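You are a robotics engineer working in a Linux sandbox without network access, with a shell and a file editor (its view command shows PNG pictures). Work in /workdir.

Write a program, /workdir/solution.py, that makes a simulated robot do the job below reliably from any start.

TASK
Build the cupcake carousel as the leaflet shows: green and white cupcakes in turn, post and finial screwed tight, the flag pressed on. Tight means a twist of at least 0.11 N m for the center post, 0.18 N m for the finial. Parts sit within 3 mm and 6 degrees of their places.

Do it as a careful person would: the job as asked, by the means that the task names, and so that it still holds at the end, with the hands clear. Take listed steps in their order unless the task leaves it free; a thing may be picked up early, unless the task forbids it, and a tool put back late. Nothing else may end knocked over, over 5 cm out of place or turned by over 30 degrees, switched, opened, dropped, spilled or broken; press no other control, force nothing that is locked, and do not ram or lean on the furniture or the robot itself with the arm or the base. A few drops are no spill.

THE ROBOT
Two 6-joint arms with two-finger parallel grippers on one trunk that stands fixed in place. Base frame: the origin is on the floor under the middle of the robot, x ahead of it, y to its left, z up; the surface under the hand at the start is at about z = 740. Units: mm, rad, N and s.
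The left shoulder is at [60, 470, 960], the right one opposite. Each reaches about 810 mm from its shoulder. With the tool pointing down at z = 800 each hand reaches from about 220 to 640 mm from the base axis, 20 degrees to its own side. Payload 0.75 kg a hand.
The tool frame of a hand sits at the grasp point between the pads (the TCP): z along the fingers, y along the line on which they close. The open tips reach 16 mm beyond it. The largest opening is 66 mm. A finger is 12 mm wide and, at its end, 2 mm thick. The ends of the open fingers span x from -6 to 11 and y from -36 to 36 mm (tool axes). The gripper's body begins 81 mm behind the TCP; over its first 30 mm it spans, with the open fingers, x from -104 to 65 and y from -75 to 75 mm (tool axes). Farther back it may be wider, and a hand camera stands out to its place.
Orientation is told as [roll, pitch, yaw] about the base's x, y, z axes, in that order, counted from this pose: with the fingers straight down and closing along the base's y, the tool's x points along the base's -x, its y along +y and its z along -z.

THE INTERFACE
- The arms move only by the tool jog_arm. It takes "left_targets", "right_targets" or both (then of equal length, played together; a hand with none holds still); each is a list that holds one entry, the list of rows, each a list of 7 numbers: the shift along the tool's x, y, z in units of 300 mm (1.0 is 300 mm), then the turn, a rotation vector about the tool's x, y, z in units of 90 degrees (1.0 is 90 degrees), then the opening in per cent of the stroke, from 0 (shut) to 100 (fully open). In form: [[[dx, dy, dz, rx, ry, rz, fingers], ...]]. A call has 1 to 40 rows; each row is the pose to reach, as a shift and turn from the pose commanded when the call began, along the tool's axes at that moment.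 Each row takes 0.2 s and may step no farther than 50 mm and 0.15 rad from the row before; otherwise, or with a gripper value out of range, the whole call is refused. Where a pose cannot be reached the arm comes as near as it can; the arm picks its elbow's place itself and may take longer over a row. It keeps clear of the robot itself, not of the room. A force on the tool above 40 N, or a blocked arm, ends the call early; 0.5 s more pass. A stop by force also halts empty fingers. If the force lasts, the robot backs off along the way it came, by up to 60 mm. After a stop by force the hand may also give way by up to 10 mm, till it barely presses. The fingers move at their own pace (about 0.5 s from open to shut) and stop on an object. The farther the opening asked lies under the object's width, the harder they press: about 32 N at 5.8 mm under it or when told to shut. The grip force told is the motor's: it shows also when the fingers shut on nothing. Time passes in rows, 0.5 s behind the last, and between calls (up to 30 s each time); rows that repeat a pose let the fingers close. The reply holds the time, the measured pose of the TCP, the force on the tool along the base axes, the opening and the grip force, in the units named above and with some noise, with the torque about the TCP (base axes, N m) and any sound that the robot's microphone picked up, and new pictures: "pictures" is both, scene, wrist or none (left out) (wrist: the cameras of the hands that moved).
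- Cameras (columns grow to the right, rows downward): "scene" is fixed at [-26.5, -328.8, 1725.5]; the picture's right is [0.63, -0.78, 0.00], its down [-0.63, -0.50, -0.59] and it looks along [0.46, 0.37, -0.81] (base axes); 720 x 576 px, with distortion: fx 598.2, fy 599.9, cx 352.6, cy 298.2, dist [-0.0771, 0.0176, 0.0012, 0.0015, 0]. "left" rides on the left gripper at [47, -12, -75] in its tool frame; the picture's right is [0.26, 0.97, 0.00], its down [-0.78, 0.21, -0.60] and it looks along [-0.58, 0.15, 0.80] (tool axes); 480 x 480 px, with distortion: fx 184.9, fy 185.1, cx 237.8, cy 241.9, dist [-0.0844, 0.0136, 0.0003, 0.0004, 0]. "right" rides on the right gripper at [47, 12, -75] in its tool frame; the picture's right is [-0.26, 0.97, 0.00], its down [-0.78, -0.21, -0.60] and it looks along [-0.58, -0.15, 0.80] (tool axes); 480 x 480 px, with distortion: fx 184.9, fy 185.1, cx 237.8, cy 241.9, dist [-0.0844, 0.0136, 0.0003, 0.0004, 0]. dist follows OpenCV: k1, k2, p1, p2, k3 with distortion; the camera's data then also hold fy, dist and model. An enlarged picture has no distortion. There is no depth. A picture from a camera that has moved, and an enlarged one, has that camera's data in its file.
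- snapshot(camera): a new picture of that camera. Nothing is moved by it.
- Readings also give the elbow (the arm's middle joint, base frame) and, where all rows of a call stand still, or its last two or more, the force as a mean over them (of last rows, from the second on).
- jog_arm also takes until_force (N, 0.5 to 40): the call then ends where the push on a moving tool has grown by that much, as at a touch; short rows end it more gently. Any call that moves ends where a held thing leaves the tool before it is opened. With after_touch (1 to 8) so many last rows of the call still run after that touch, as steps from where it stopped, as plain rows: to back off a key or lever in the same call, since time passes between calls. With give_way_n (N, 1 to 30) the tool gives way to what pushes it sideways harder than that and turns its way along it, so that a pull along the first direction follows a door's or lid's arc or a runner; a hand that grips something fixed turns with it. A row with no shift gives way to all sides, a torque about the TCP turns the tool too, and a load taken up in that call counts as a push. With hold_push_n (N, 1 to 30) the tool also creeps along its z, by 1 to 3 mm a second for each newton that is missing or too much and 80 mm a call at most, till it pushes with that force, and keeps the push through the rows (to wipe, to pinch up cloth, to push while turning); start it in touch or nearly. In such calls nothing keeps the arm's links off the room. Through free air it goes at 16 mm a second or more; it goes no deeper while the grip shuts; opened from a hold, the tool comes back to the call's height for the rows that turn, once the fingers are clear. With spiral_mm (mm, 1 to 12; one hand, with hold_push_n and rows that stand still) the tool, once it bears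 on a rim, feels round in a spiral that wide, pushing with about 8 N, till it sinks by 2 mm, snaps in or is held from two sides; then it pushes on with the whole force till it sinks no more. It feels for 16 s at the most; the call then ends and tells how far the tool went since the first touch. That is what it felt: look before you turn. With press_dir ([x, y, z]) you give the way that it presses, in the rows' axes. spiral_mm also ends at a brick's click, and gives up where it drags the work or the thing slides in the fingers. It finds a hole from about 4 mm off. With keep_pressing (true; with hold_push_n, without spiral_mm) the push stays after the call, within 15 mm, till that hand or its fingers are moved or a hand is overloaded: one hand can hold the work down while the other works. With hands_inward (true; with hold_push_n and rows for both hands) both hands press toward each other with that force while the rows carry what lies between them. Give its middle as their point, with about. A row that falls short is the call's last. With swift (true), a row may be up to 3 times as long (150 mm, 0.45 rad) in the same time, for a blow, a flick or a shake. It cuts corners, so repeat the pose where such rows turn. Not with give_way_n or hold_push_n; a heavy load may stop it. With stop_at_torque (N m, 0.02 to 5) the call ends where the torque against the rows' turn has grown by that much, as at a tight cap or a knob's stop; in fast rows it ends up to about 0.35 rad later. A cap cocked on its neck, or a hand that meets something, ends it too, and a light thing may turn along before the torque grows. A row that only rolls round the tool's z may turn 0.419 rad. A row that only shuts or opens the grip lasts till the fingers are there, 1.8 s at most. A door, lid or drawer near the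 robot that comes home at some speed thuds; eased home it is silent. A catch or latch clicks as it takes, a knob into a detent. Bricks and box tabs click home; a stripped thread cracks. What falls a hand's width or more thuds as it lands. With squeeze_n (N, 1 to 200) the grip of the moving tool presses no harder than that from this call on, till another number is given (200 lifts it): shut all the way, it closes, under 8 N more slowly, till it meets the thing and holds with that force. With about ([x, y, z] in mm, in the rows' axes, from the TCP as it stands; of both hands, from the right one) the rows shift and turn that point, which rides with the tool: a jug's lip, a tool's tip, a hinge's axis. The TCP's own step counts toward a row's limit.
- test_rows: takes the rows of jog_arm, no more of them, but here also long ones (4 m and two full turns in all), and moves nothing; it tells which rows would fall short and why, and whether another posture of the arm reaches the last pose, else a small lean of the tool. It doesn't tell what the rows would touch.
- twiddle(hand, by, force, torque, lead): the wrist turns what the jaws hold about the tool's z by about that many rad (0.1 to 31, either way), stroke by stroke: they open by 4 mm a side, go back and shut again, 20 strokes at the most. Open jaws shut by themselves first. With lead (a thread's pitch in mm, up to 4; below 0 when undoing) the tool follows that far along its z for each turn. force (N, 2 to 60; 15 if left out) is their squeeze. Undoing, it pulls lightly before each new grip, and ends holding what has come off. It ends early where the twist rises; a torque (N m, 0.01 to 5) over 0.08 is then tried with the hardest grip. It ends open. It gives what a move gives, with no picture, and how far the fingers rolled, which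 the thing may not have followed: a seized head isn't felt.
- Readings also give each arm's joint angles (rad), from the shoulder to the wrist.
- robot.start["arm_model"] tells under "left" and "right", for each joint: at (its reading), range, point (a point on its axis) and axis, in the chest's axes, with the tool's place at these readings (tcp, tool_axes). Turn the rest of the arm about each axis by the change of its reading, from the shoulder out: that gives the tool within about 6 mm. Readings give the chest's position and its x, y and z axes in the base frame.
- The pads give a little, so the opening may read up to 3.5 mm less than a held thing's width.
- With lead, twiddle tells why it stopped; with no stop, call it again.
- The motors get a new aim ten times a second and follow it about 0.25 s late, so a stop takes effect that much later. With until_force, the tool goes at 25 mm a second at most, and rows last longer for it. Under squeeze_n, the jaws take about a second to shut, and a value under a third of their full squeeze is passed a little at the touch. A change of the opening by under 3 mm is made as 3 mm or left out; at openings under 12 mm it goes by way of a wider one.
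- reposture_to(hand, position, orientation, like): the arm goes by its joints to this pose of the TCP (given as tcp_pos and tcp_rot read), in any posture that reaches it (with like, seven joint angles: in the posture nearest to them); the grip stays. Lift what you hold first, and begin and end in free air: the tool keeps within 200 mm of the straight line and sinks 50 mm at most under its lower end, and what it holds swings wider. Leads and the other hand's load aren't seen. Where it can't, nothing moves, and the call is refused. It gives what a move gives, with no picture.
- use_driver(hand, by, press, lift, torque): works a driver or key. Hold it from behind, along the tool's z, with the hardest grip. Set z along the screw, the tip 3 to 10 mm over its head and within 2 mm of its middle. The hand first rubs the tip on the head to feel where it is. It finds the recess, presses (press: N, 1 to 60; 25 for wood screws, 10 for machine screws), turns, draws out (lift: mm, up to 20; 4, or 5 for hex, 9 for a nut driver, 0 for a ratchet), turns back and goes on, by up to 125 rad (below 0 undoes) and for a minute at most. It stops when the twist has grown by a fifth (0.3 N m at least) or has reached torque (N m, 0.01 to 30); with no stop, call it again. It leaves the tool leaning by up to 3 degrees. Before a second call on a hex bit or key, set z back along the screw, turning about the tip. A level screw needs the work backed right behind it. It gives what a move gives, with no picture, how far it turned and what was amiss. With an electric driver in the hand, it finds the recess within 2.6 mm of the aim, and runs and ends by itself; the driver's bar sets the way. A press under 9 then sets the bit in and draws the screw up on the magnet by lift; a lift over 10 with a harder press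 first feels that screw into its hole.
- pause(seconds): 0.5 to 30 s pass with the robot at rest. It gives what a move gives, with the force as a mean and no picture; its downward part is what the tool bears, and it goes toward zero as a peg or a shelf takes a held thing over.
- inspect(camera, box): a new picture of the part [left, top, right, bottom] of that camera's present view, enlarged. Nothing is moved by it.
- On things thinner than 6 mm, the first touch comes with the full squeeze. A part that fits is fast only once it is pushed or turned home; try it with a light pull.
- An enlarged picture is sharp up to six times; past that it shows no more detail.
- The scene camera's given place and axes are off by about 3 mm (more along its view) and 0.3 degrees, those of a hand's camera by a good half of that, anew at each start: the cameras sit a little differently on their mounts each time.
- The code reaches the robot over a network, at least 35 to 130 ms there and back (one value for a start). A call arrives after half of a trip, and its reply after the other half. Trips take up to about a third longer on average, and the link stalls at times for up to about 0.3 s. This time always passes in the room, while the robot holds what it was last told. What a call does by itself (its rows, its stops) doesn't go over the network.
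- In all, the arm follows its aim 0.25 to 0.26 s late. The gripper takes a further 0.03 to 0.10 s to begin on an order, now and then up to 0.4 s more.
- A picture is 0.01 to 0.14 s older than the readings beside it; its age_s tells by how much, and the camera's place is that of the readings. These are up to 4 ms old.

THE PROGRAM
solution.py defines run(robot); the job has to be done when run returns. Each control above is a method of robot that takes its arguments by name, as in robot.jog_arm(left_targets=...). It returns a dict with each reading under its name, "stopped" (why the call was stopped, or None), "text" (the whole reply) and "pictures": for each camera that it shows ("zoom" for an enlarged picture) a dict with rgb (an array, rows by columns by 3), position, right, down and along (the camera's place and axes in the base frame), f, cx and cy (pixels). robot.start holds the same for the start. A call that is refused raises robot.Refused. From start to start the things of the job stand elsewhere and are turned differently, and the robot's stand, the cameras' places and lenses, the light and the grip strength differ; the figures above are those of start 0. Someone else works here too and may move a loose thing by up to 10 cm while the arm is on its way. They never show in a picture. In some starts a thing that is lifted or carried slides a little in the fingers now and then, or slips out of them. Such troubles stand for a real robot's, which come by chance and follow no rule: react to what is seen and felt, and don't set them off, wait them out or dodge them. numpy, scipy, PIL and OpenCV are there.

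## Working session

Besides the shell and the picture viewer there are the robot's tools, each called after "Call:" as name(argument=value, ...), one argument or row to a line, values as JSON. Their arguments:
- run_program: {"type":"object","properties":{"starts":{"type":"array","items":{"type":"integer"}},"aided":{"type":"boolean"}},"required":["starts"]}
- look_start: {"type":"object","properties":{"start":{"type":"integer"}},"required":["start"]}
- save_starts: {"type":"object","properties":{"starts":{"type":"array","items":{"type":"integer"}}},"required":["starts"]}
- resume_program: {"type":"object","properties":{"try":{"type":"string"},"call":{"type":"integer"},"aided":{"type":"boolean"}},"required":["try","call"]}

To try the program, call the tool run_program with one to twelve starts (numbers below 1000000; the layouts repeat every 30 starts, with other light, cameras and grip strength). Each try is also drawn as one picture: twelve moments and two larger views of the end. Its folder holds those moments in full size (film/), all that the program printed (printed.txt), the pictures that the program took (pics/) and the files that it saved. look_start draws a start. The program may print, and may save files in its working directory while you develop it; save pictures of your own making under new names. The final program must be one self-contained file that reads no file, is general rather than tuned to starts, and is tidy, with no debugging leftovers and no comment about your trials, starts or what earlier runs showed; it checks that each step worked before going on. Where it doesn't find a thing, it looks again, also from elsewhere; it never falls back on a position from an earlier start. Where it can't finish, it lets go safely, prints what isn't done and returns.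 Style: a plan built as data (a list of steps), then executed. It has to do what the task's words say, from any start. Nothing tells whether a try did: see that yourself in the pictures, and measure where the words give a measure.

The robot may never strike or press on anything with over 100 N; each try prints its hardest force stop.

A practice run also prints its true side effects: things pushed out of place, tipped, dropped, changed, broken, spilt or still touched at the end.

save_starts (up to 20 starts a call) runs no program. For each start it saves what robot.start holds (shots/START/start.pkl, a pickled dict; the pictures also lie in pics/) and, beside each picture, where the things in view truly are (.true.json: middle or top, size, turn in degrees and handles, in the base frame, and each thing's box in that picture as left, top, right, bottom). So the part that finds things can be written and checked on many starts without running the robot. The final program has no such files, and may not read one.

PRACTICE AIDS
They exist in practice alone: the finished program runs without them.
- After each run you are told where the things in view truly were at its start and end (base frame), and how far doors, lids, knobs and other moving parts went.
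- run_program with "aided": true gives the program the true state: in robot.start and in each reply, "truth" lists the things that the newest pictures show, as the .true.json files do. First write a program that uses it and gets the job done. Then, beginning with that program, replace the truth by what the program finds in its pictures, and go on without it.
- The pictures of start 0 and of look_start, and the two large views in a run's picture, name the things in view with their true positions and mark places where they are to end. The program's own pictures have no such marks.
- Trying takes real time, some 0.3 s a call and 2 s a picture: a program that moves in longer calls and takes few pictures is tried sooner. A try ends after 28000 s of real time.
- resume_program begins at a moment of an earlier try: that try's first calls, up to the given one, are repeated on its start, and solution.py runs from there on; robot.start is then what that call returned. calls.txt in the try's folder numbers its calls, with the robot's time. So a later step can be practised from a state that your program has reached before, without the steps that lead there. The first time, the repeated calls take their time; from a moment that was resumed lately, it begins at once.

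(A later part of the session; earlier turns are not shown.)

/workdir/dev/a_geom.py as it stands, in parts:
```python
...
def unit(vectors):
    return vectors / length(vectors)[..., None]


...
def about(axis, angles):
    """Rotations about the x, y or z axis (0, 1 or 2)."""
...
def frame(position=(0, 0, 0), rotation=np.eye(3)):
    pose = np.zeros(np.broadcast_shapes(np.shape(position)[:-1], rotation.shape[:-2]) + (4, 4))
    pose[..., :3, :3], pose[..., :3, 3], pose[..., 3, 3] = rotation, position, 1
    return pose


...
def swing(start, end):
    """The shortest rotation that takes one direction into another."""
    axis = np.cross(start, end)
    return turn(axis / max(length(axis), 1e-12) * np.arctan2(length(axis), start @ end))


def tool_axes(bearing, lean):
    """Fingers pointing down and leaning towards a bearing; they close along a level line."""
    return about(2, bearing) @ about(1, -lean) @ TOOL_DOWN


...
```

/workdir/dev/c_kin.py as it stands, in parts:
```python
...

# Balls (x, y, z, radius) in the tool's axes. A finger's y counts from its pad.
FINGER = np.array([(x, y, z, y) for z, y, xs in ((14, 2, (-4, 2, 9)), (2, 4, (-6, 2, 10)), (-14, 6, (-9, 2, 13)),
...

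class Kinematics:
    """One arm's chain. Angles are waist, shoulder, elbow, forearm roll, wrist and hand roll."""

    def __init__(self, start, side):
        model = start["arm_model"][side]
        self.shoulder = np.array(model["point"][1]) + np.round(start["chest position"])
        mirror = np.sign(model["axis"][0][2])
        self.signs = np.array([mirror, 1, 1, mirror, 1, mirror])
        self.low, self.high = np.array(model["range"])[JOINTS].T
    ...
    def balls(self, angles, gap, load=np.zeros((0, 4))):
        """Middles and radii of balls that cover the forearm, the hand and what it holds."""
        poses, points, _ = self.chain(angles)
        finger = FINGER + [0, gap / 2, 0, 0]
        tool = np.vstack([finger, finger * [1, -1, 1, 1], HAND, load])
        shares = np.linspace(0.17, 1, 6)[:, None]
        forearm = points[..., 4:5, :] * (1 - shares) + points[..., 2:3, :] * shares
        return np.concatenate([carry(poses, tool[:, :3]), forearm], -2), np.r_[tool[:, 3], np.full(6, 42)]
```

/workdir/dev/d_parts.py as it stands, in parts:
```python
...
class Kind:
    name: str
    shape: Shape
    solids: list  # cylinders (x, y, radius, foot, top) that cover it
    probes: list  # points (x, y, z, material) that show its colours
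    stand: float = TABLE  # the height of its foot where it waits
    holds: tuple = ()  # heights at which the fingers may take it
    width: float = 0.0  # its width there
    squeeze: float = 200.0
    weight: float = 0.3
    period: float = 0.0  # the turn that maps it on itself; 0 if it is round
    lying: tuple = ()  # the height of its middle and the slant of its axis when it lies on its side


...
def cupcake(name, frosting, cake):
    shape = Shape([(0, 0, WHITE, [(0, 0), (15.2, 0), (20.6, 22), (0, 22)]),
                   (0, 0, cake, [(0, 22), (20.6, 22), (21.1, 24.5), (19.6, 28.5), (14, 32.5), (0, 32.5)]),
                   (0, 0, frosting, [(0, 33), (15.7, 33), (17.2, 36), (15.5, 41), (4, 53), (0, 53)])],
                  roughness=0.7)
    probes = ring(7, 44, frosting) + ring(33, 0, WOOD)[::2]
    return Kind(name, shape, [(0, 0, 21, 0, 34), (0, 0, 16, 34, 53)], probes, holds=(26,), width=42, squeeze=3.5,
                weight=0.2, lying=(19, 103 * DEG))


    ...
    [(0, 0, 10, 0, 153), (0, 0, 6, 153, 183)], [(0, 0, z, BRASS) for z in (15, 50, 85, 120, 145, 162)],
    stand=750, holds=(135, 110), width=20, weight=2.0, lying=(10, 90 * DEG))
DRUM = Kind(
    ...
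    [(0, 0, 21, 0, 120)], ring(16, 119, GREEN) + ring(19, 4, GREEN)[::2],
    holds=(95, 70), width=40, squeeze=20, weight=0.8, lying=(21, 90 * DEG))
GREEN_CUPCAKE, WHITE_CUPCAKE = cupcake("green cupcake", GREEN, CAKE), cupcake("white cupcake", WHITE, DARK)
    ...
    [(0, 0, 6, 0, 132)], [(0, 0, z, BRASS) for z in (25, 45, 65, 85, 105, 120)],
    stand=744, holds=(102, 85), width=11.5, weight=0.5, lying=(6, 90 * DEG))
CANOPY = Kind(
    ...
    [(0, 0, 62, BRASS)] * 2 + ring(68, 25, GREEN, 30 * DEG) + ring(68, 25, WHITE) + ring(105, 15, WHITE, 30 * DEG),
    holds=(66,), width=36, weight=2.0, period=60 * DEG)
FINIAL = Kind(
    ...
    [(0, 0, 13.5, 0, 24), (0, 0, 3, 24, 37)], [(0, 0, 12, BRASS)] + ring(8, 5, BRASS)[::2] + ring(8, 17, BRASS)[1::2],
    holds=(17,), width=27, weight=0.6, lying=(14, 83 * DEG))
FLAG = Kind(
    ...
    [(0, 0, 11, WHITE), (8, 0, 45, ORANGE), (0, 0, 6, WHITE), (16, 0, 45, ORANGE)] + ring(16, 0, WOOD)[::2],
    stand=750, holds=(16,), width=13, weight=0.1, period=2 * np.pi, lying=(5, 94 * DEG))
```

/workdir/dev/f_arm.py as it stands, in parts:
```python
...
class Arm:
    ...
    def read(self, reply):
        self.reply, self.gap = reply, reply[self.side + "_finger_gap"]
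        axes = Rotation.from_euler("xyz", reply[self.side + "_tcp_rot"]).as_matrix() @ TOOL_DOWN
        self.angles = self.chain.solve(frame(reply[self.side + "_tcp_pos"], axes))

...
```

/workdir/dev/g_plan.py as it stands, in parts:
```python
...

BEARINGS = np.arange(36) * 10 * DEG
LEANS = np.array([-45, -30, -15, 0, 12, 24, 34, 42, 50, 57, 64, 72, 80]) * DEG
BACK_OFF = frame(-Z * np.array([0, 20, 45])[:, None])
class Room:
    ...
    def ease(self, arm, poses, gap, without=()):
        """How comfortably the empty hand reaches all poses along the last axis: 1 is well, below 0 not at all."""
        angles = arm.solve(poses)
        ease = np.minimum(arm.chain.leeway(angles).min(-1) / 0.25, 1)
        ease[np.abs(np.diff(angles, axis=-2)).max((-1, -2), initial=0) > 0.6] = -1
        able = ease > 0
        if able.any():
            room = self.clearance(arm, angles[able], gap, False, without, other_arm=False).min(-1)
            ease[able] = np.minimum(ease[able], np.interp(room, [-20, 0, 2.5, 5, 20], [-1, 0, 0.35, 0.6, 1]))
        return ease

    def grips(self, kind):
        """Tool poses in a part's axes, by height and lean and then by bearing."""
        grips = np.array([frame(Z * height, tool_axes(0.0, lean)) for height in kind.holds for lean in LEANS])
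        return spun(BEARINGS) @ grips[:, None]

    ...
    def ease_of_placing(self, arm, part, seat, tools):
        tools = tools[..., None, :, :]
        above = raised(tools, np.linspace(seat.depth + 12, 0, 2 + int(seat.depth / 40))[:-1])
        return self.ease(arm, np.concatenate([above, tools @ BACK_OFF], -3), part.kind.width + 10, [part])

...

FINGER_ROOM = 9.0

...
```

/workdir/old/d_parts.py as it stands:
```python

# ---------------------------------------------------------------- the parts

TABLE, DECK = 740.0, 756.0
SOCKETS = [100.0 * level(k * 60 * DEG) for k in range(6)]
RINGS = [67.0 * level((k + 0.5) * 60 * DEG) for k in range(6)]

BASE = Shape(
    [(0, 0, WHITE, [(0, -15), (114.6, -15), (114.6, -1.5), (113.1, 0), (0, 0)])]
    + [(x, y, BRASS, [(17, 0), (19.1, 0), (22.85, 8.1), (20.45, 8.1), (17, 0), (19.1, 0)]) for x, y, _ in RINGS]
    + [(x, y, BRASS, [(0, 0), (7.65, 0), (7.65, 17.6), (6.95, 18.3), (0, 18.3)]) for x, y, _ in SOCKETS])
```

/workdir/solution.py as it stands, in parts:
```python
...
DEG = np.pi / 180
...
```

```bash
cd /workdir && python3 - <<'E'
s=open('dev/c_kin.py').read()
a=s.index('# Balls (x, y, z'); b=s.index('class Kinematics')
s=s[:a]+'''
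def box_edges(middle, sizes, rotation=np.eye(3)):
    """Small balls (x, y, z, radius) along the edges of a box."""
    ticks = [np.linspace(3 - size / 2, size / 2 - 3, int(size / 16) + 2) for size in sizes]
    points = np.array(list(itertools.product(*ticks)))
    points = points[np.isclose(np.abs(points), np.array(sizes) / 2 - 3).sum(1) > 1]
    return np.c_[points @ rotation.T + middle, np.full(len(points), 4.0)]


# Balls (x, y, z, radius) in the tool's axes. A finger's y counts from its pad; the hand is the left one.
FINGER = np.array([(side * (half - size) + 2, y, z, size) for z, half, thick, size in (
    (14.5, 6, 3, 1.5), (6, 8.5, 5, 2.5), (-6, 12.5, 10, 3), (-19, 17, 14.5, 3), (-33, 22, 19, 3), (-48, 28, 22, 4))
    for side in (-1, 1) for y in {size, thick - size}], float)
HAND = np.vstack([box_edges((0, 0, -79.5), (40, 150, 27)),
                  box_edges((53, -14, -83), (21, 21, 20), swing(Z, unit(np.array([-0.58, 0.15, 0.8])))),
                  box_edges((-85, 0, -119), (42, 43, 26), about(1, 25 * DEG)),
                  [(32, -8, -87, 9), (-40, 0, -118, 15), (-56, 0, -122, 16), (-85, 0, -119, 17)],
                  [(0, y, -80, 17) for y in (-56, -28, 0, 28, 56)], [(0, 0, z, 36) for z in (-118, -145, -172, -200)]])


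'''+s[b:]
s=s.replace("""        tool = np.vstack([finger, finger * [1, -1, 1, 1], HAND, load])""","""        tool = np.vstack([finger, finger * [1, -1, 1, 1], HAND * [1, np.sign(self.shoulder[1]), 1, 1], load])""")
open('dev/c_kin.py','w').write(s)
s=open('dev/g_plan.py').read()
s=s.replace("BEARINGS = np.arange(36) * 10 * DEG","BEARINGS = np.arange(48) * 7.5 * DEG")
s=s.replace("LEANS = np.array([-45, -30, -15, 0, 12, 24, 34, 42, 50, 57, 64, 72, 80]) * DEG","LEANS = np.array([-65, -55, -45, -37, -30, -23, -15, 0, 12, 22, 30, 37, 44, 51, 58, 65, 72, 80]) * DEG")
s=s.replace("frame(Z * height, tool_axes(0.0, lean)) for height in kind.holds for lean in LEANS","frame(Z * height, tool_axes(0.0, lean)) @ frame(-Z * short)\n                          for height, short in kind.holds for lean in LEANS")
s=s.replace("[-20, 0, 2.5, 5, 20], [-1, 0, 0.35, 0.6, 1]","[-20, 0, 2.5, 5, 9, 20], [-1, 0, 0.35, 0.7, 0.9, 1]")
s=s.replace("FINGER_ROOM = 9.0","FINGER_ROOM = 10.0").replace("part.kind.width + 10, [part]","part.kind.width + 8, [part]")
open('dev/g_plan.py','w').write(s)
s=open('dev/d_parts.py').read()
s=s.replace("holds=(26,)","holds=((25, 3), (26, 10))").replace("holds=(135, 110)","holds=((135, 0), (110, 0))").replace("holds=(95, 70)","holds=((95, 0), (60, 4), (110, 8))")
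s=s.replace("holds=(102, 85)","holds=((100, 3), (80, 3))").replace("holds=(66,)","holds=((61, 8),)").replace("holds=(17,)","holds=((16, 7),)").replace("holds=(16,)","holds=((11, 9),)")
s=s.replace("holds: tuple = ()  # heights at which the fingers may take it","holds: tuple = ()  # heights at which it may be taken, each with how far beyond the TCP that point then lies")
open('dev/d_parts.py','w').write(s)
E
export OMP_NUM_THREADS=1 OPENBLAS_NUM_THREADS=1; (timeout 550 python3 tmp/reach.py 0 1 2 3 4 5 6 7 8 9 > tmp/r1.txt 2>&1 &) ; timeout 550 python3 tmp/reach.py 10 11 12 13 14 15 16 17 18 19 > tmp/r2.txt 2>&1; sleep 15; cat tmp/r1.txt tmp/r2.txt | sed -E 's/ [lr]0\.[4-9][0-9]\/-?[0-9]+//g; s/ [lr]1\.00\/-?[0-9]+//g; s/\| [a-z]+ +\|/|/g'
```

```text
0 [450. 150.] 33s  | drum | pole | finial | flag r0.19/-55[place 0.85 0.85 take 0.07 0.56]
1 [490.   3.] 46s  | drum | green  r0.31/51 l-0.05/30[place 0.93 0.16 take -0.00 -0.90] | pole l-0.03/51[place -0.00 1.00 take 0.91 -0.90] | finial | flag
2 [442.  63.] 50s  | drum | green  l0.19/58[place 0.19 0.93 take 0.91 -0.90] l0.15/44[place 0.93 0.93 take 0.18 0.15] l-0.02/22[place 0.93 0.05 take -0.01 -0.90] | canopy | finial r0.35/-30 | flag
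3 [447.  86.] 38s  | drum | pole | finial r-0.05/37[place 0.90 0.90 take -0.90 -0.01] | flag
4 [491.  54.] 37s  | drum | pole l0.13/37[place 0.13 1.00 take 0.91 -0.90] | finial | flag
5 [491. 105.] 39s  | drum | green  l0.25/58[place 0.26 0.75 take 0.91 -0.37] l-0.01/-23[place 0.93 -0.01 take -0.01 -0.90] | canopy | flag r0.20/-45[place 0.85 0.85 take -0.77 0.56]
6 [500.  50.] 39s  | drum | pole l0.13/37[place 0.13 1.00 take 0.91 -0.90] | finial | flag
7 [494. 154.] 33s  | drum r0.35/72 | pole | finial | flag l0.30/-45
8 [492.  50.] 38s  | drum | green  l-0.00/22[place -0.00 0.93 take 0.91 -0.90] | pole l0.13/37[place 0.13 1.00 take 0.91 -0.90] | finial | flag
9 [492. 103.] 38s  | drum | green  l0.25/58[place 0.25 0.77 take 0.91 -0.90] | canopy | flag r0.31/-45
10 [495. 160.] 36s  | drum r0.37/72 | green  l0.35/30 | canopy | flag r-0.00/80[place 0.85 0.68 take -0.08 0.56]
11 [450. 100.] 42s  | drum | green  l0.01/22[place 0.93 -0.01 take 0.01 -0.90] | canopy | flag
12 [494.  62.] 41s  | drum | pole l0.13/37[place 0.21 1.00 take 0.91 -0.90] | finial | flag
13 [452.  49.] 38s  | drum | pole | finial r-0.01/30[place 0.90 0.90 take -0.90 -0.01] | flag
14 [497.  62.] 47s  | drum | green  l-0.02/44[place -0.01 0.93 take 0.91 -0.90] l0.26/51[place 0.93 -0.00 take 0.26 -0.90] | pole l0.13/37[place 0.13 0.97 take 0.91 -0.90] | finial l-0.04/22[place 0.90 0.90 take -0.01 -0.05] | flag
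15 [448.   4.] 37s  | drum | green  r0.05/37[place 0.93 0.32 take -0.90 0.63] | pole l0.25/65[place 0.25 1.00 take 0.91 -0.90] | finial | flag
16 [447. 100.] 41s  | drum | pole | finial | flag
17 [454.  94.] 41s  | drum | pole | finial | flag
18 [550. -52.] 42s  | drum | green  r-0.02/58[place -0.24 -0.00 take 0.91 0.08] l0.18/58[place 0.18 0.93 take 0.91 -0.90] | pole l-0.90/30[place -0.90 1.00 take 0.75 -0.90] l-0.77/80[place -0.77 1.00 take 0.91 -0.90] | finial | flag
19 [495.   0.] 45s  | drum | green  r0.23/58[place -0.00 0.93 take 0.91 0.23] l0.32/44 l-0.01/37[place 0.93 0.16 take -0.00 -0.90] | pole l-0.00/58[place -0.00 1.00 take 0.91 -0.90] | finial r0.16/65[place 0.90 0.90 take -0.90 0.16] | flag
```

```bash
cd /workdir; wc -l dev/*.py; cat dev/a_geom.py dev/b_vision.py
```

```text
  101 dev/a_geom.py
  280 dev/b_vision.py
   84 dev/c_kin.py
  103 dev/d_parts.py
   22 dev/dbg.py
  120 dev/e_find.py
  128 dev/f_arm.py
   90 dev/g_plan.py
   19 dev/mont.py
   27 dev/x1.py
   49 dev/x2.py
   43 dev/x3.py
   48 dev/x4.py
   49 dev/x_lib.py
   35 dev/x_lib2.py
    5 dev/x_watch.py
 1203 total
import itertools
from dataclasses import dataclass

import cv2
import numpy as np
from scipy.spatial.transform import Rotation

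# ---------------------------------------------------------------- geometry (mm and rad; poses are 4 x 4)

X, Y, Z = np.eye(3)
DEG = np.pi / 180
TOOL_DOWN = np.diag([-1.0, 1.0, -1.0])


def length(vectors):
    return np.linalg.norm(vectors, axis=-1)


def unit(vectors):
    return vectors / length(vectors)[..., None]


def turn(vector):
    return cv2.Rodrigues(np.asarray(vector, float))[0]


def about(axis, angles):
    """Rotations about the x, y or z axis (0, 1 or 2)."""
    i, j = (axis + 1) % 3, (axis + 2) % 3
    rotations = np.zeros(np.shape(angles) + (3, 3))
    rotations[..., axis, axis] = 1
    rotations[..., i, i] = rotations[..., j, j] = np.cos(angles)
    rotations[..., j, i], rotations[..., i, j] = np.sin(angles), -np.sin(angles)
    return rotations


def frame(position=(0, 0, 0), rotation=np.eye(3)):
    pose = np.zeros(np.broadcast_shapes(np.shape(position)[:-1], rotation.shape[:-2]) + (4, 4))
    pose[..., :3, :3], pose[..., :3, 3], pose[..., 3, 3] = rotation, position, 1
    return pose


def inverse(pose):
    return frame(-pose[:3, :3].T @ pose[:3, 3], pose[:3, :3].T)


def carry(poses, points):
    """Points given in a pose's axes, in the axes that the pose is given in."""
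    origin = poses[..., None, :3, 3] if poses.ndim > 2 else poses[:3, 3]
    return np.asarray(points, float) @ np.swapaxes(poses[..., :3, :3], -1, -2) + origin


def nudge(change):
    """The pose made of a shift (first three numbers) and a turn (last three)."""
    return frame(change[:3], turn(change[3:]))


def change_of(pose):
    return np.r_[pose[:3, 3], Rotation.from_matrix(pose[:3, :3]).as_rotvec()]


def raised(pose, height):
    return frame(np.multiply.outer(height, Z)) @ pose


def spun(angles):
    return frame(rotation=about(2, angles))


def heading(vectors):
    return np.arctan2(vectors[..., 1], vectors[..., 0])


def level(angles):
    return about(2, angles)[..., 0]


def wrap(angle, period=2 * np.pi):
    return (angle + period / 2) % period - period / 2


def slant(pose):
    """The angle between a part's axis and the vertical."""
    return np.arccos(np.clip(pose[2, 2], -1, 1))


def swing(start, end):
    """The shortest rotation that takes one direction into another."""
    axis = np.cross(start, end)
    return turn(axis / max(length(axis), 1e-12) * np.arctan2(length(axis), start @ end))


def tool_axes(bearing, lean):
    """Fingers pointing down and leaning towards a bearing; they close along a level line."""
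    return about(2, bearing) @ about(1, -lean) @ TOOL_DOWN


def blend(start, end, count):
    """Evenly spaced poses after start, up to end."""
    change = change_of(inverse(start) @ end)
    return np.array([start @ nudge(change * share) for share in np.arange(1, count + 1) / count])


# ---------------------------------------------------------------- pictures and outlines

BRASS, WHITE, GREEN, STEEL, HOLE, CAKE, DARK, ORANGE, WOOD, MIRROR, NOTHING = range(11)


class Shape:
    """Turned pieces (x, y, material, [(radius, height), ...]) and marks drawn on them, true to so many mm."""

    def __init__(self, pieces, marks=np.zeros((0, 10)), roughness=0.25):
        faces, rims = [], []
        for x, y, material, profile in pieces:
            profile = np.array(profile, float)
            steps = np.diff(profile, axis=0)
            normals = unit(np.c_[steps[:, 1], -steps[:, 0]])
            for (r0, z0), (r1, z1) in zip(profile, profile[1:]):
                faces.append((x, y, r0, z0, r1, z1 + 0.01 * (z1 == z0), material))
            for k in range(1, len(profile) - 1):
                rims.append((x, y, *profile[k], *normals[k - 1], *normals[k], material))
        self.faces, self.rims, self.marks, self.roughness = np.array(faces), np.array(rims), marks, roughness
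        self.middle = Z * (self.faces[:, 3].min() + self.faces[:, 3].max()) / 2
        self.radius = np.hypot(self.faces[:, 2].max(), np.ptp(self.faces[:, 3]) / 2)

    def cast(self, eye, rays):
        """Distance and material of the first surface along each unit ray."""
        x, y, r0, z0, r1, z1, material = self.faces.T
        slope = (r1 - r0) / (z1 - z0)
        ex, ey, er = eye[0] - x, eye[1] - y, r0 + slope * (eye[2] - z0)
        dx, dy, dz = rays.T[:, :, None]
        a = dx * dx + dy * dy - (slope * dz) ** 2
        b = dx * ex + dy * ey - slope * dz * er
        square = b * b - a * (ex * ex + ey * ey - er * er)
        root = np.sqrt(np.maximum(square, 0))
        nearest = np.full(a.shape, np.inf)
        for distance in ((-b - root) / a, (-b + root) / a):
            z = eye[2] + distance * dz
            hit = (square > 0) & (distance > 0) & ((z - z0) * (z - z1) <= 0)
            nearest = np.where(hit, np.minimum(nearest, distance), nearest)
        distance = nearest.min(1)
        return distance, np.where(np.isfinite(distance), material[nearest.argmin(1)], NOTHING)

    def outline(self, eye, spacing):
        """Rows of point, tangent, outward direction and material along the silhouette, so many rad apart."""
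        def spread(table, spans, middles, least):
            counts = np.clip(np.round(spans / (spacing * length(middles - eye))), least, 150).astype(int)
            owner = np.repeat(np.arange(len(table)), counts)
            return table[owner].T, (np.arange(len(owner)) - (np.cumsum(counts) - counts)[owner] + 0.5) / counts[owner]

        walls = self.faces[self.faces[:, 5] > self.faces[:, 3]]
        (x, y, r0, z0, r1, z1, material), share = spread(walls, length(walls[:, 4:6] - walls[:, 2:4]),
                                                         walls[:, [0, 1, 3]], 0)
        axis = np.c_[x, y, z0]
        cosine = (r0 + (eye[2] - z0) * (r1 - r0) / (z1 - z0)) / length((eye - axis)[:, :2])
        rows = [self.marks[::max(1, int(spacing * length(eye)))]]
        for side in (-1, 1):
            out = level(heading(eye - axis) + side * np.arccos(np.clip(cosine, -1, 1)))
            up = out * (r1 - r0)[:, None] + np.outer(z1 - z0, Z)
            normal = out * (z1 - z0)[:, None] - np.outer(r1 - r0, Z)
            rows.append(np.c_[axis + out * r0[:, None] + up * share[:, None], unit(up), unit(normal),
                              material][np.abs(cosine) < 1])
        (x, y, r, z, out0, up0, out1, up1, material), share = spread(self.rims, 2 * np.pi * self.rims[:, 2],
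                                                                     self.rims[:, [0, 1, 3]], 8)
        out = level(2 * np.pi * share)
        points = np.c_[x, y, z] + out * r[:, None]
        below, above = out * out0[:, None] + np.outer(up0, Z), out * out1[:, None] + np.outer(up1, Z)
        seen = ((eye - points) * below).sum(1) * ((eye - points) * above).sum(1) < 0
        rows = np.vstack(rows + [np.c_[points, np.cross(Z, out), unit(below + above), material][seen]])
        return rows[rows[:, 9] != MIRROR]


def ramp(values, low, high):
    return np.clip((values - low) / (high - low), 0, 1)


DAYLIGHT = np.array([1.12, 1.0, 0.9])


class View:
    """A picture, its camera model, and maps of how much each pixel looks like a material."""

    def __init__(self, picture, tint, correction=lambda: np.eye(4)):
        axes = np.c_[picture["right"], picture["down"], picture["along"]]
        self.told, self.correction = frame(picture["position"], Rotation.from_matrix(axes).as_matrix()), correction
        self.focal = np.array([picture["f"], picture.get("fy", picture["f"])])
        self.centre = np.array([picture["cx"], picture["cy"]])
        self.distortion = np.array(picture.get("dist", np.zeros(5)), float)
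        self.size = np.array(picture["rgb"].shape[1::-1])
        self.rgb = cv2.GaussianBlur(picture["rgb"].astype(np.float32), (0, 0), 0.8) / np.float32(tint)
        self.open = np.ones(self.rgb.shape[:2], np.uint8)
        self.maps = {}

    @property
    def pose(self):
        return self.correction() @ self.told

    def map(self, material, absolute=False):
        """A map that falls across a material's edge or, if absolute, one that is 1 on the material and else 0."""
        if (material, absolute) not in self.maps:
            red, green, blue = cv2.split(np.log(self.rgb + 4))
            warm, leafy, yellow = red - blue, green - red, green - blue
            falling = {
                BRASS: lambda: np.minimum(warm, 1.8) + 0.5 * np.minimum(leafy + 0.3, 0),
                WHITE: lambda: 0.7 * blue - 0.6 * np.abs(warm) - 0.6 * np.abs(leafy),
                GREEN: lambda: 1.2 * np.clip(leafy, -0.1, 0.9),
                STEEL: lambda: -np.abs(warm),
                HOLE: lambda: -0.7 * green,
                CAKE: lambda: 0.6 * green + yellow,
                DARK: lambda: -0.7 * green,
                ORANGE: lambda: 0.5 * warm - leafy,
            }
            showing = {
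                BRASS: lambda: ramp(yellow, 0.45, 0.75) * ramp(leafy, 0.15, 0) * ramp(leafy, -0.9, -0.65),
                WHITE: lambda: ramp(np.abs(warm) + np.abs(leafy), 0.45, 0.25) * ramp(green, 4.4, 4.8),
                GREEN: lambda: ramp(leafy, 0.2, 0.5),
                ORANGE: lambda: ramp(leafy, -0.45, -0.7) * ramp(warm, 0.9, 1.3),
                WOOD: lambda: ramp(warm, 0.2, 0.35) * ramp(leafy, -0.05, -0.15) * ramp(yellow, 0.7, 0.5),
            }
            self.maps[material, absolute] = (showing if absolute else falling)[material]()
        return self.maps[material, absolute]

    def pixels(self, points):
        """Pixels of points given in the camera's own axes."""
        flat = np.clip(points[..., :2] / np.maximum(points[..., 2:], 1.0), -9, 9)
        if self.distortion.any():
            k1, k2, p1, p2, _ = self.distortion
            x, y = flat[..., 0], flat[..., 1]
            r2 = x * x + y * y
            gain = 1 + k1 * r2 + k2 * r2 * r2
            flat = np.stack([x * gain + 2 * p1 * x * y + p2 * (r2 + 2 * x * x),
                             y * gain + p1 * (r2 + 2 * y * y) + 2 * p2 * x * y], -1)
        return flat * self.focal + self.centre

    def project(self, points):
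        return self.pixels(carry(inverse(self.pose), points))

    def mask(self, middles, radii):
        """Leaves out the pixels in which these balls show."""
        local = carry(inverse(self.pose), middles)
        ahead = local[:, 2] > radii + 12
        for middle, radius in zip(local[ahead], radii[ahead]):
            rim = level(np.arange(12) * 30 * DEG) @ swing(Z, unit(middle)).T
            cv2.fillConvexPoly(self.open, np.int32(self.pixels(middle + radius * rim)), 0)

    def sees(self, pixels):
        column, row = np.clip(pixels, 0, self.size - 1).astype(int).T
        return ((pixels >= 4) & (pixels <= self.size - 5)).all(-1) & (self.open[row, column].T > 0)

    @staticmethod
    def sample(image, pixels):
        count = pixels.size // 2
        grid = np.resize(np.float32(pixels), (count // 1000 + 1, 1000, 2))
        values = cv2.remap(image, grid, None, cv2.INTER_LINEAR, borderMode=cv2.BORDER_REPLICATE)
        return values.reshape(-1, *image.shape[2:])[:count].reshape(pixels.shape[:-1] + image.shape[2:])


class Outline:
    """The edges that a shape should show in a view, and where the picture has them."""

    def __init__(self, view, shape, pose, others=()):
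        self.view = view
        eye = inverse(pose)[:3, 3]
        rows = shape.outline(eye, (6 if shape.radius > 100 else 4) / view.focal[0])
        points = carry(pose, rows[:, :3])
        rows = rows[(points[:, 2] > 8) & view.sees(view.pixels(points))]
        rays = rows[:, :3] - eye
        across = unit(np.cross(rays, rows[:, 3:6]))
        across *= np.sign((across * rows[:, 6:9]).sum(1))[:, None]
        scale, keep = view.focal[0] / length(rays), np.ones(len(rows), bool)
        for gap in (1.0, 3.5):
            beside = unit(rays + across * (gap / scale)[:, None]) @ pose[:3, :3].T
            for other, other_pose in [(shape, pose), *others]:
                middle = carry(other_pose, other.middle)
                near = np.flatnonzero(keep & (length(np.cross(beside, middle)) < other.radius))
                if len(near):
                    back = inverse(other_pose)
                    depth, material = other.cast(back[:3, 3], beside[near] @ back[:3, :3].T)
                    keep[near] = (material != rows[near, 9]) & (depth > length(rays[near]) - 3 * gap / scale[near] - 1.5)
        self.points, self.material, self.scale = rows[keep, :3], rows[keep, 9].astype(int), scale[keep]
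        self.pixels = view.pixels(carry(pose, self.points))
        motion = np.stack([view.pixels(carry(pose, self.points + 0.01 * axis)) - self.pixels for axis in (X, Y, Z)], 1)
        self.normals = unit(np.einsum("na,nab->nb", rows[keep, 3:6], motion))[:, ::-1] * [1, -1]
        self.normals *= np.sign(np.einsum("na,nab,nb->n", across[keep], motion, self.normals))[:, None]
        gradient = np.einsum("nab,nb->na", motion, self.normals) / 0.01
        self.jacobian = np.c_[gradient, np.cross(self.points, gradient)]
        self.noise = np.hypot(0.7, shape.roughness * self.scale)
        self.misses = self.weight = np.zeros(len(self.points))
        self.reach = 3

    def search(self, millimetres):
        """Looks for each edge that near to where it should be."""
        if not len(self.points):
            return
        view = self.view
        self.reach = reach = int(np.clip(millimetres * np.median(self.scale), 3, 40))
        offsets = np.arange(-reach - 4, reach + 5.0)
        lines = self.pixels[:, None] + offsets[:, None] * self.normals[:, None]
        strips = np.array([lines + side * self.normals[:, None, ::-1] * [1, -1] for side in (-1.5, 0, 1.5)])
        looks = np.zeros(strips.shape[1:3])
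        for material in np.unique(self.material):
            own = self.material == material
            looks[own] = view.sample(view.map(material), strips[:, own]).mean(0)
        drop = (looks[:, 2:-6] + looks[:, 3:-5] - looks[:, 5:-3] - looks[:, 6:-2]) / 2
        best = (np.minimum(drop, 0.4 + 0.3 * drop) * np.exp(-0.5 * (offsets[4:-4] / (reach + 1.0)) ** 2)).argmax(1)
        rows = np.arange(len(best))
        near = view.sample(view.rgb, strips[:, rows[:, None], best[:, None] + np.arange(1, 8)]).mean(0)
        outer, contrast = near[:, -1], near[:, 0] - near[:, -1]
        share = ((near - outer[:, None]) * contrast[:, None]).sum(2) / ((contrast ** 2).sum(1)[:, None] + 1)
        self.misses = -offsets[best + 4] - np.clip(np.clip(share, 0, 1).sum(1) - 3.5, -1.5, 1.5)
        on_robot = (outer.max(1) < 62) & (outer.max(1) + 6 < 1.3 * (outer.min(1) + 6))
        self.weight = ramp(drop[rows, best], 0.08, 0.28) * ~on_robot

    def matched(self):
        return float((self.weight * (np.abs(self.misses) < 2 * self.noise)).sum())

    def best_slide(self, reach):
        """The shift in the picture, of so many pixels at most, that fits the edges best."""
        step = max(1.0, reach / 14)
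        grid = np.arange(-reach, reach + 0.1, step)
        slides = np.array(list(itertools.product(grid, grid)))
        total = -1e-3 * length(slides)
        for material in np.unique(self.material):
            own = np.flatnonzero(self.material == material)
            looks = cv2.GaussianBlur(self.view.map(material), (0, 0), 0.6 * step)
            pixels, gap = self.pixels[own] + slides[:, None], (1.5 + 0.6 * step) * self.normals[own]
            drop = self.view.sample(looks, pixels - gap) - self.view.sample(looks, pixels + gap)
            total += np.clip(drop, -0.3, 0.5).sum(1)
        return slides[total.argmax()]


def fit(views, parts, unknowns, reaches, others=()):
    """Lays the parts' outlines on the views' edges by changing the unknowns in place.

    An unknown is a vector that the poses depend on, with its likely size. The outlines are searched within each
    reach (mm) in turn. Returns them, by view and part.
    """
    sizes = np.concatenate([size for _, size in unknowns]).astype(float)
    free = np.flatnonzero(sizes)
    values = np.concatenate([vector for vector, _ in unknowns])

    def poses_at(values, things):
        for (vector, _), piece in zip(unknowns, np.split(values, np.cumsum([len(v) for v, _ in unknowns]))):
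            vector[:] = piece
        return np.array([inverse(view.pose) for view in views])[:, None] @ np.array([thing.pose for thing in things])

    def effect(index):
        step = back @ poses_at(values + 1e-3 * sizes * (np.arange(len(sizes)) == index), parts)
        return 1e3 * step[..., [0, 1, 2, 2, 0, 1], [3, 3, 3, 1, 2, 0]]

    back = np.linalg.inv(poses_at(values, parts))
    effects = np.stack([effect(index) for index in free], -1)
    things = list(parts) + [other for other in others if other not in parts]
    for reach in reaches:
        outlines = np.empty((len(views), len(parts)), object)
        for row, poses in enumerate(poses_at(values, things)):
            placed = [(thing.kind.shape, pose) for thing, pose in zip(things, poses)]
            for column in range(len(parts)):
                outline = outlines[row, column] = Outline(views[row], *placed[column],
                                                          placed[:column] + placed[column + 1:])
                outline.search(reach)
        for strictness in (1, 2, 4):
            curvature, slope, jacobians = np.eye(len(free)), values[free] / sizes[free], []
            for outline, effect_on in zip(outlines.flat, effects.reshape(-1, 6, len(free))):
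                tolerance = np.maximum(outline.reach / strictness, 1.2 * outline.noise)
                weight = outline.weight / (1 + (outline.misses / tolerance) ** 2) ** 2
                weight /= np.maximum(outline.noise, outline.reach / 4) ** 2 * (1 + outline.weight.sum() / 40)
                jacobians.append(outline.jacobian @ effect_on)
                curvature += (jacobians[-1].T * weight) @ jacobians[-1]
                slope += (jacobians[-1].T * weight) @ outline.misses
            step = -np.linalg.solve(curvature, slope)
            values[free] += step * sizes[free]
            for outline, jacobian in zip(outlines.flat, jacobians):
                outline.misses = outline.misses + jacobian @ step
    poses_at(values, parts)
    return outlines


def agreement(outlines):
    """The share of the outlines' points that lie on edges of the pictures."""
    return sum(outline.matched() for outline in outlines) / (sum(len(outline.points) for outline in outlines) + 6)
```

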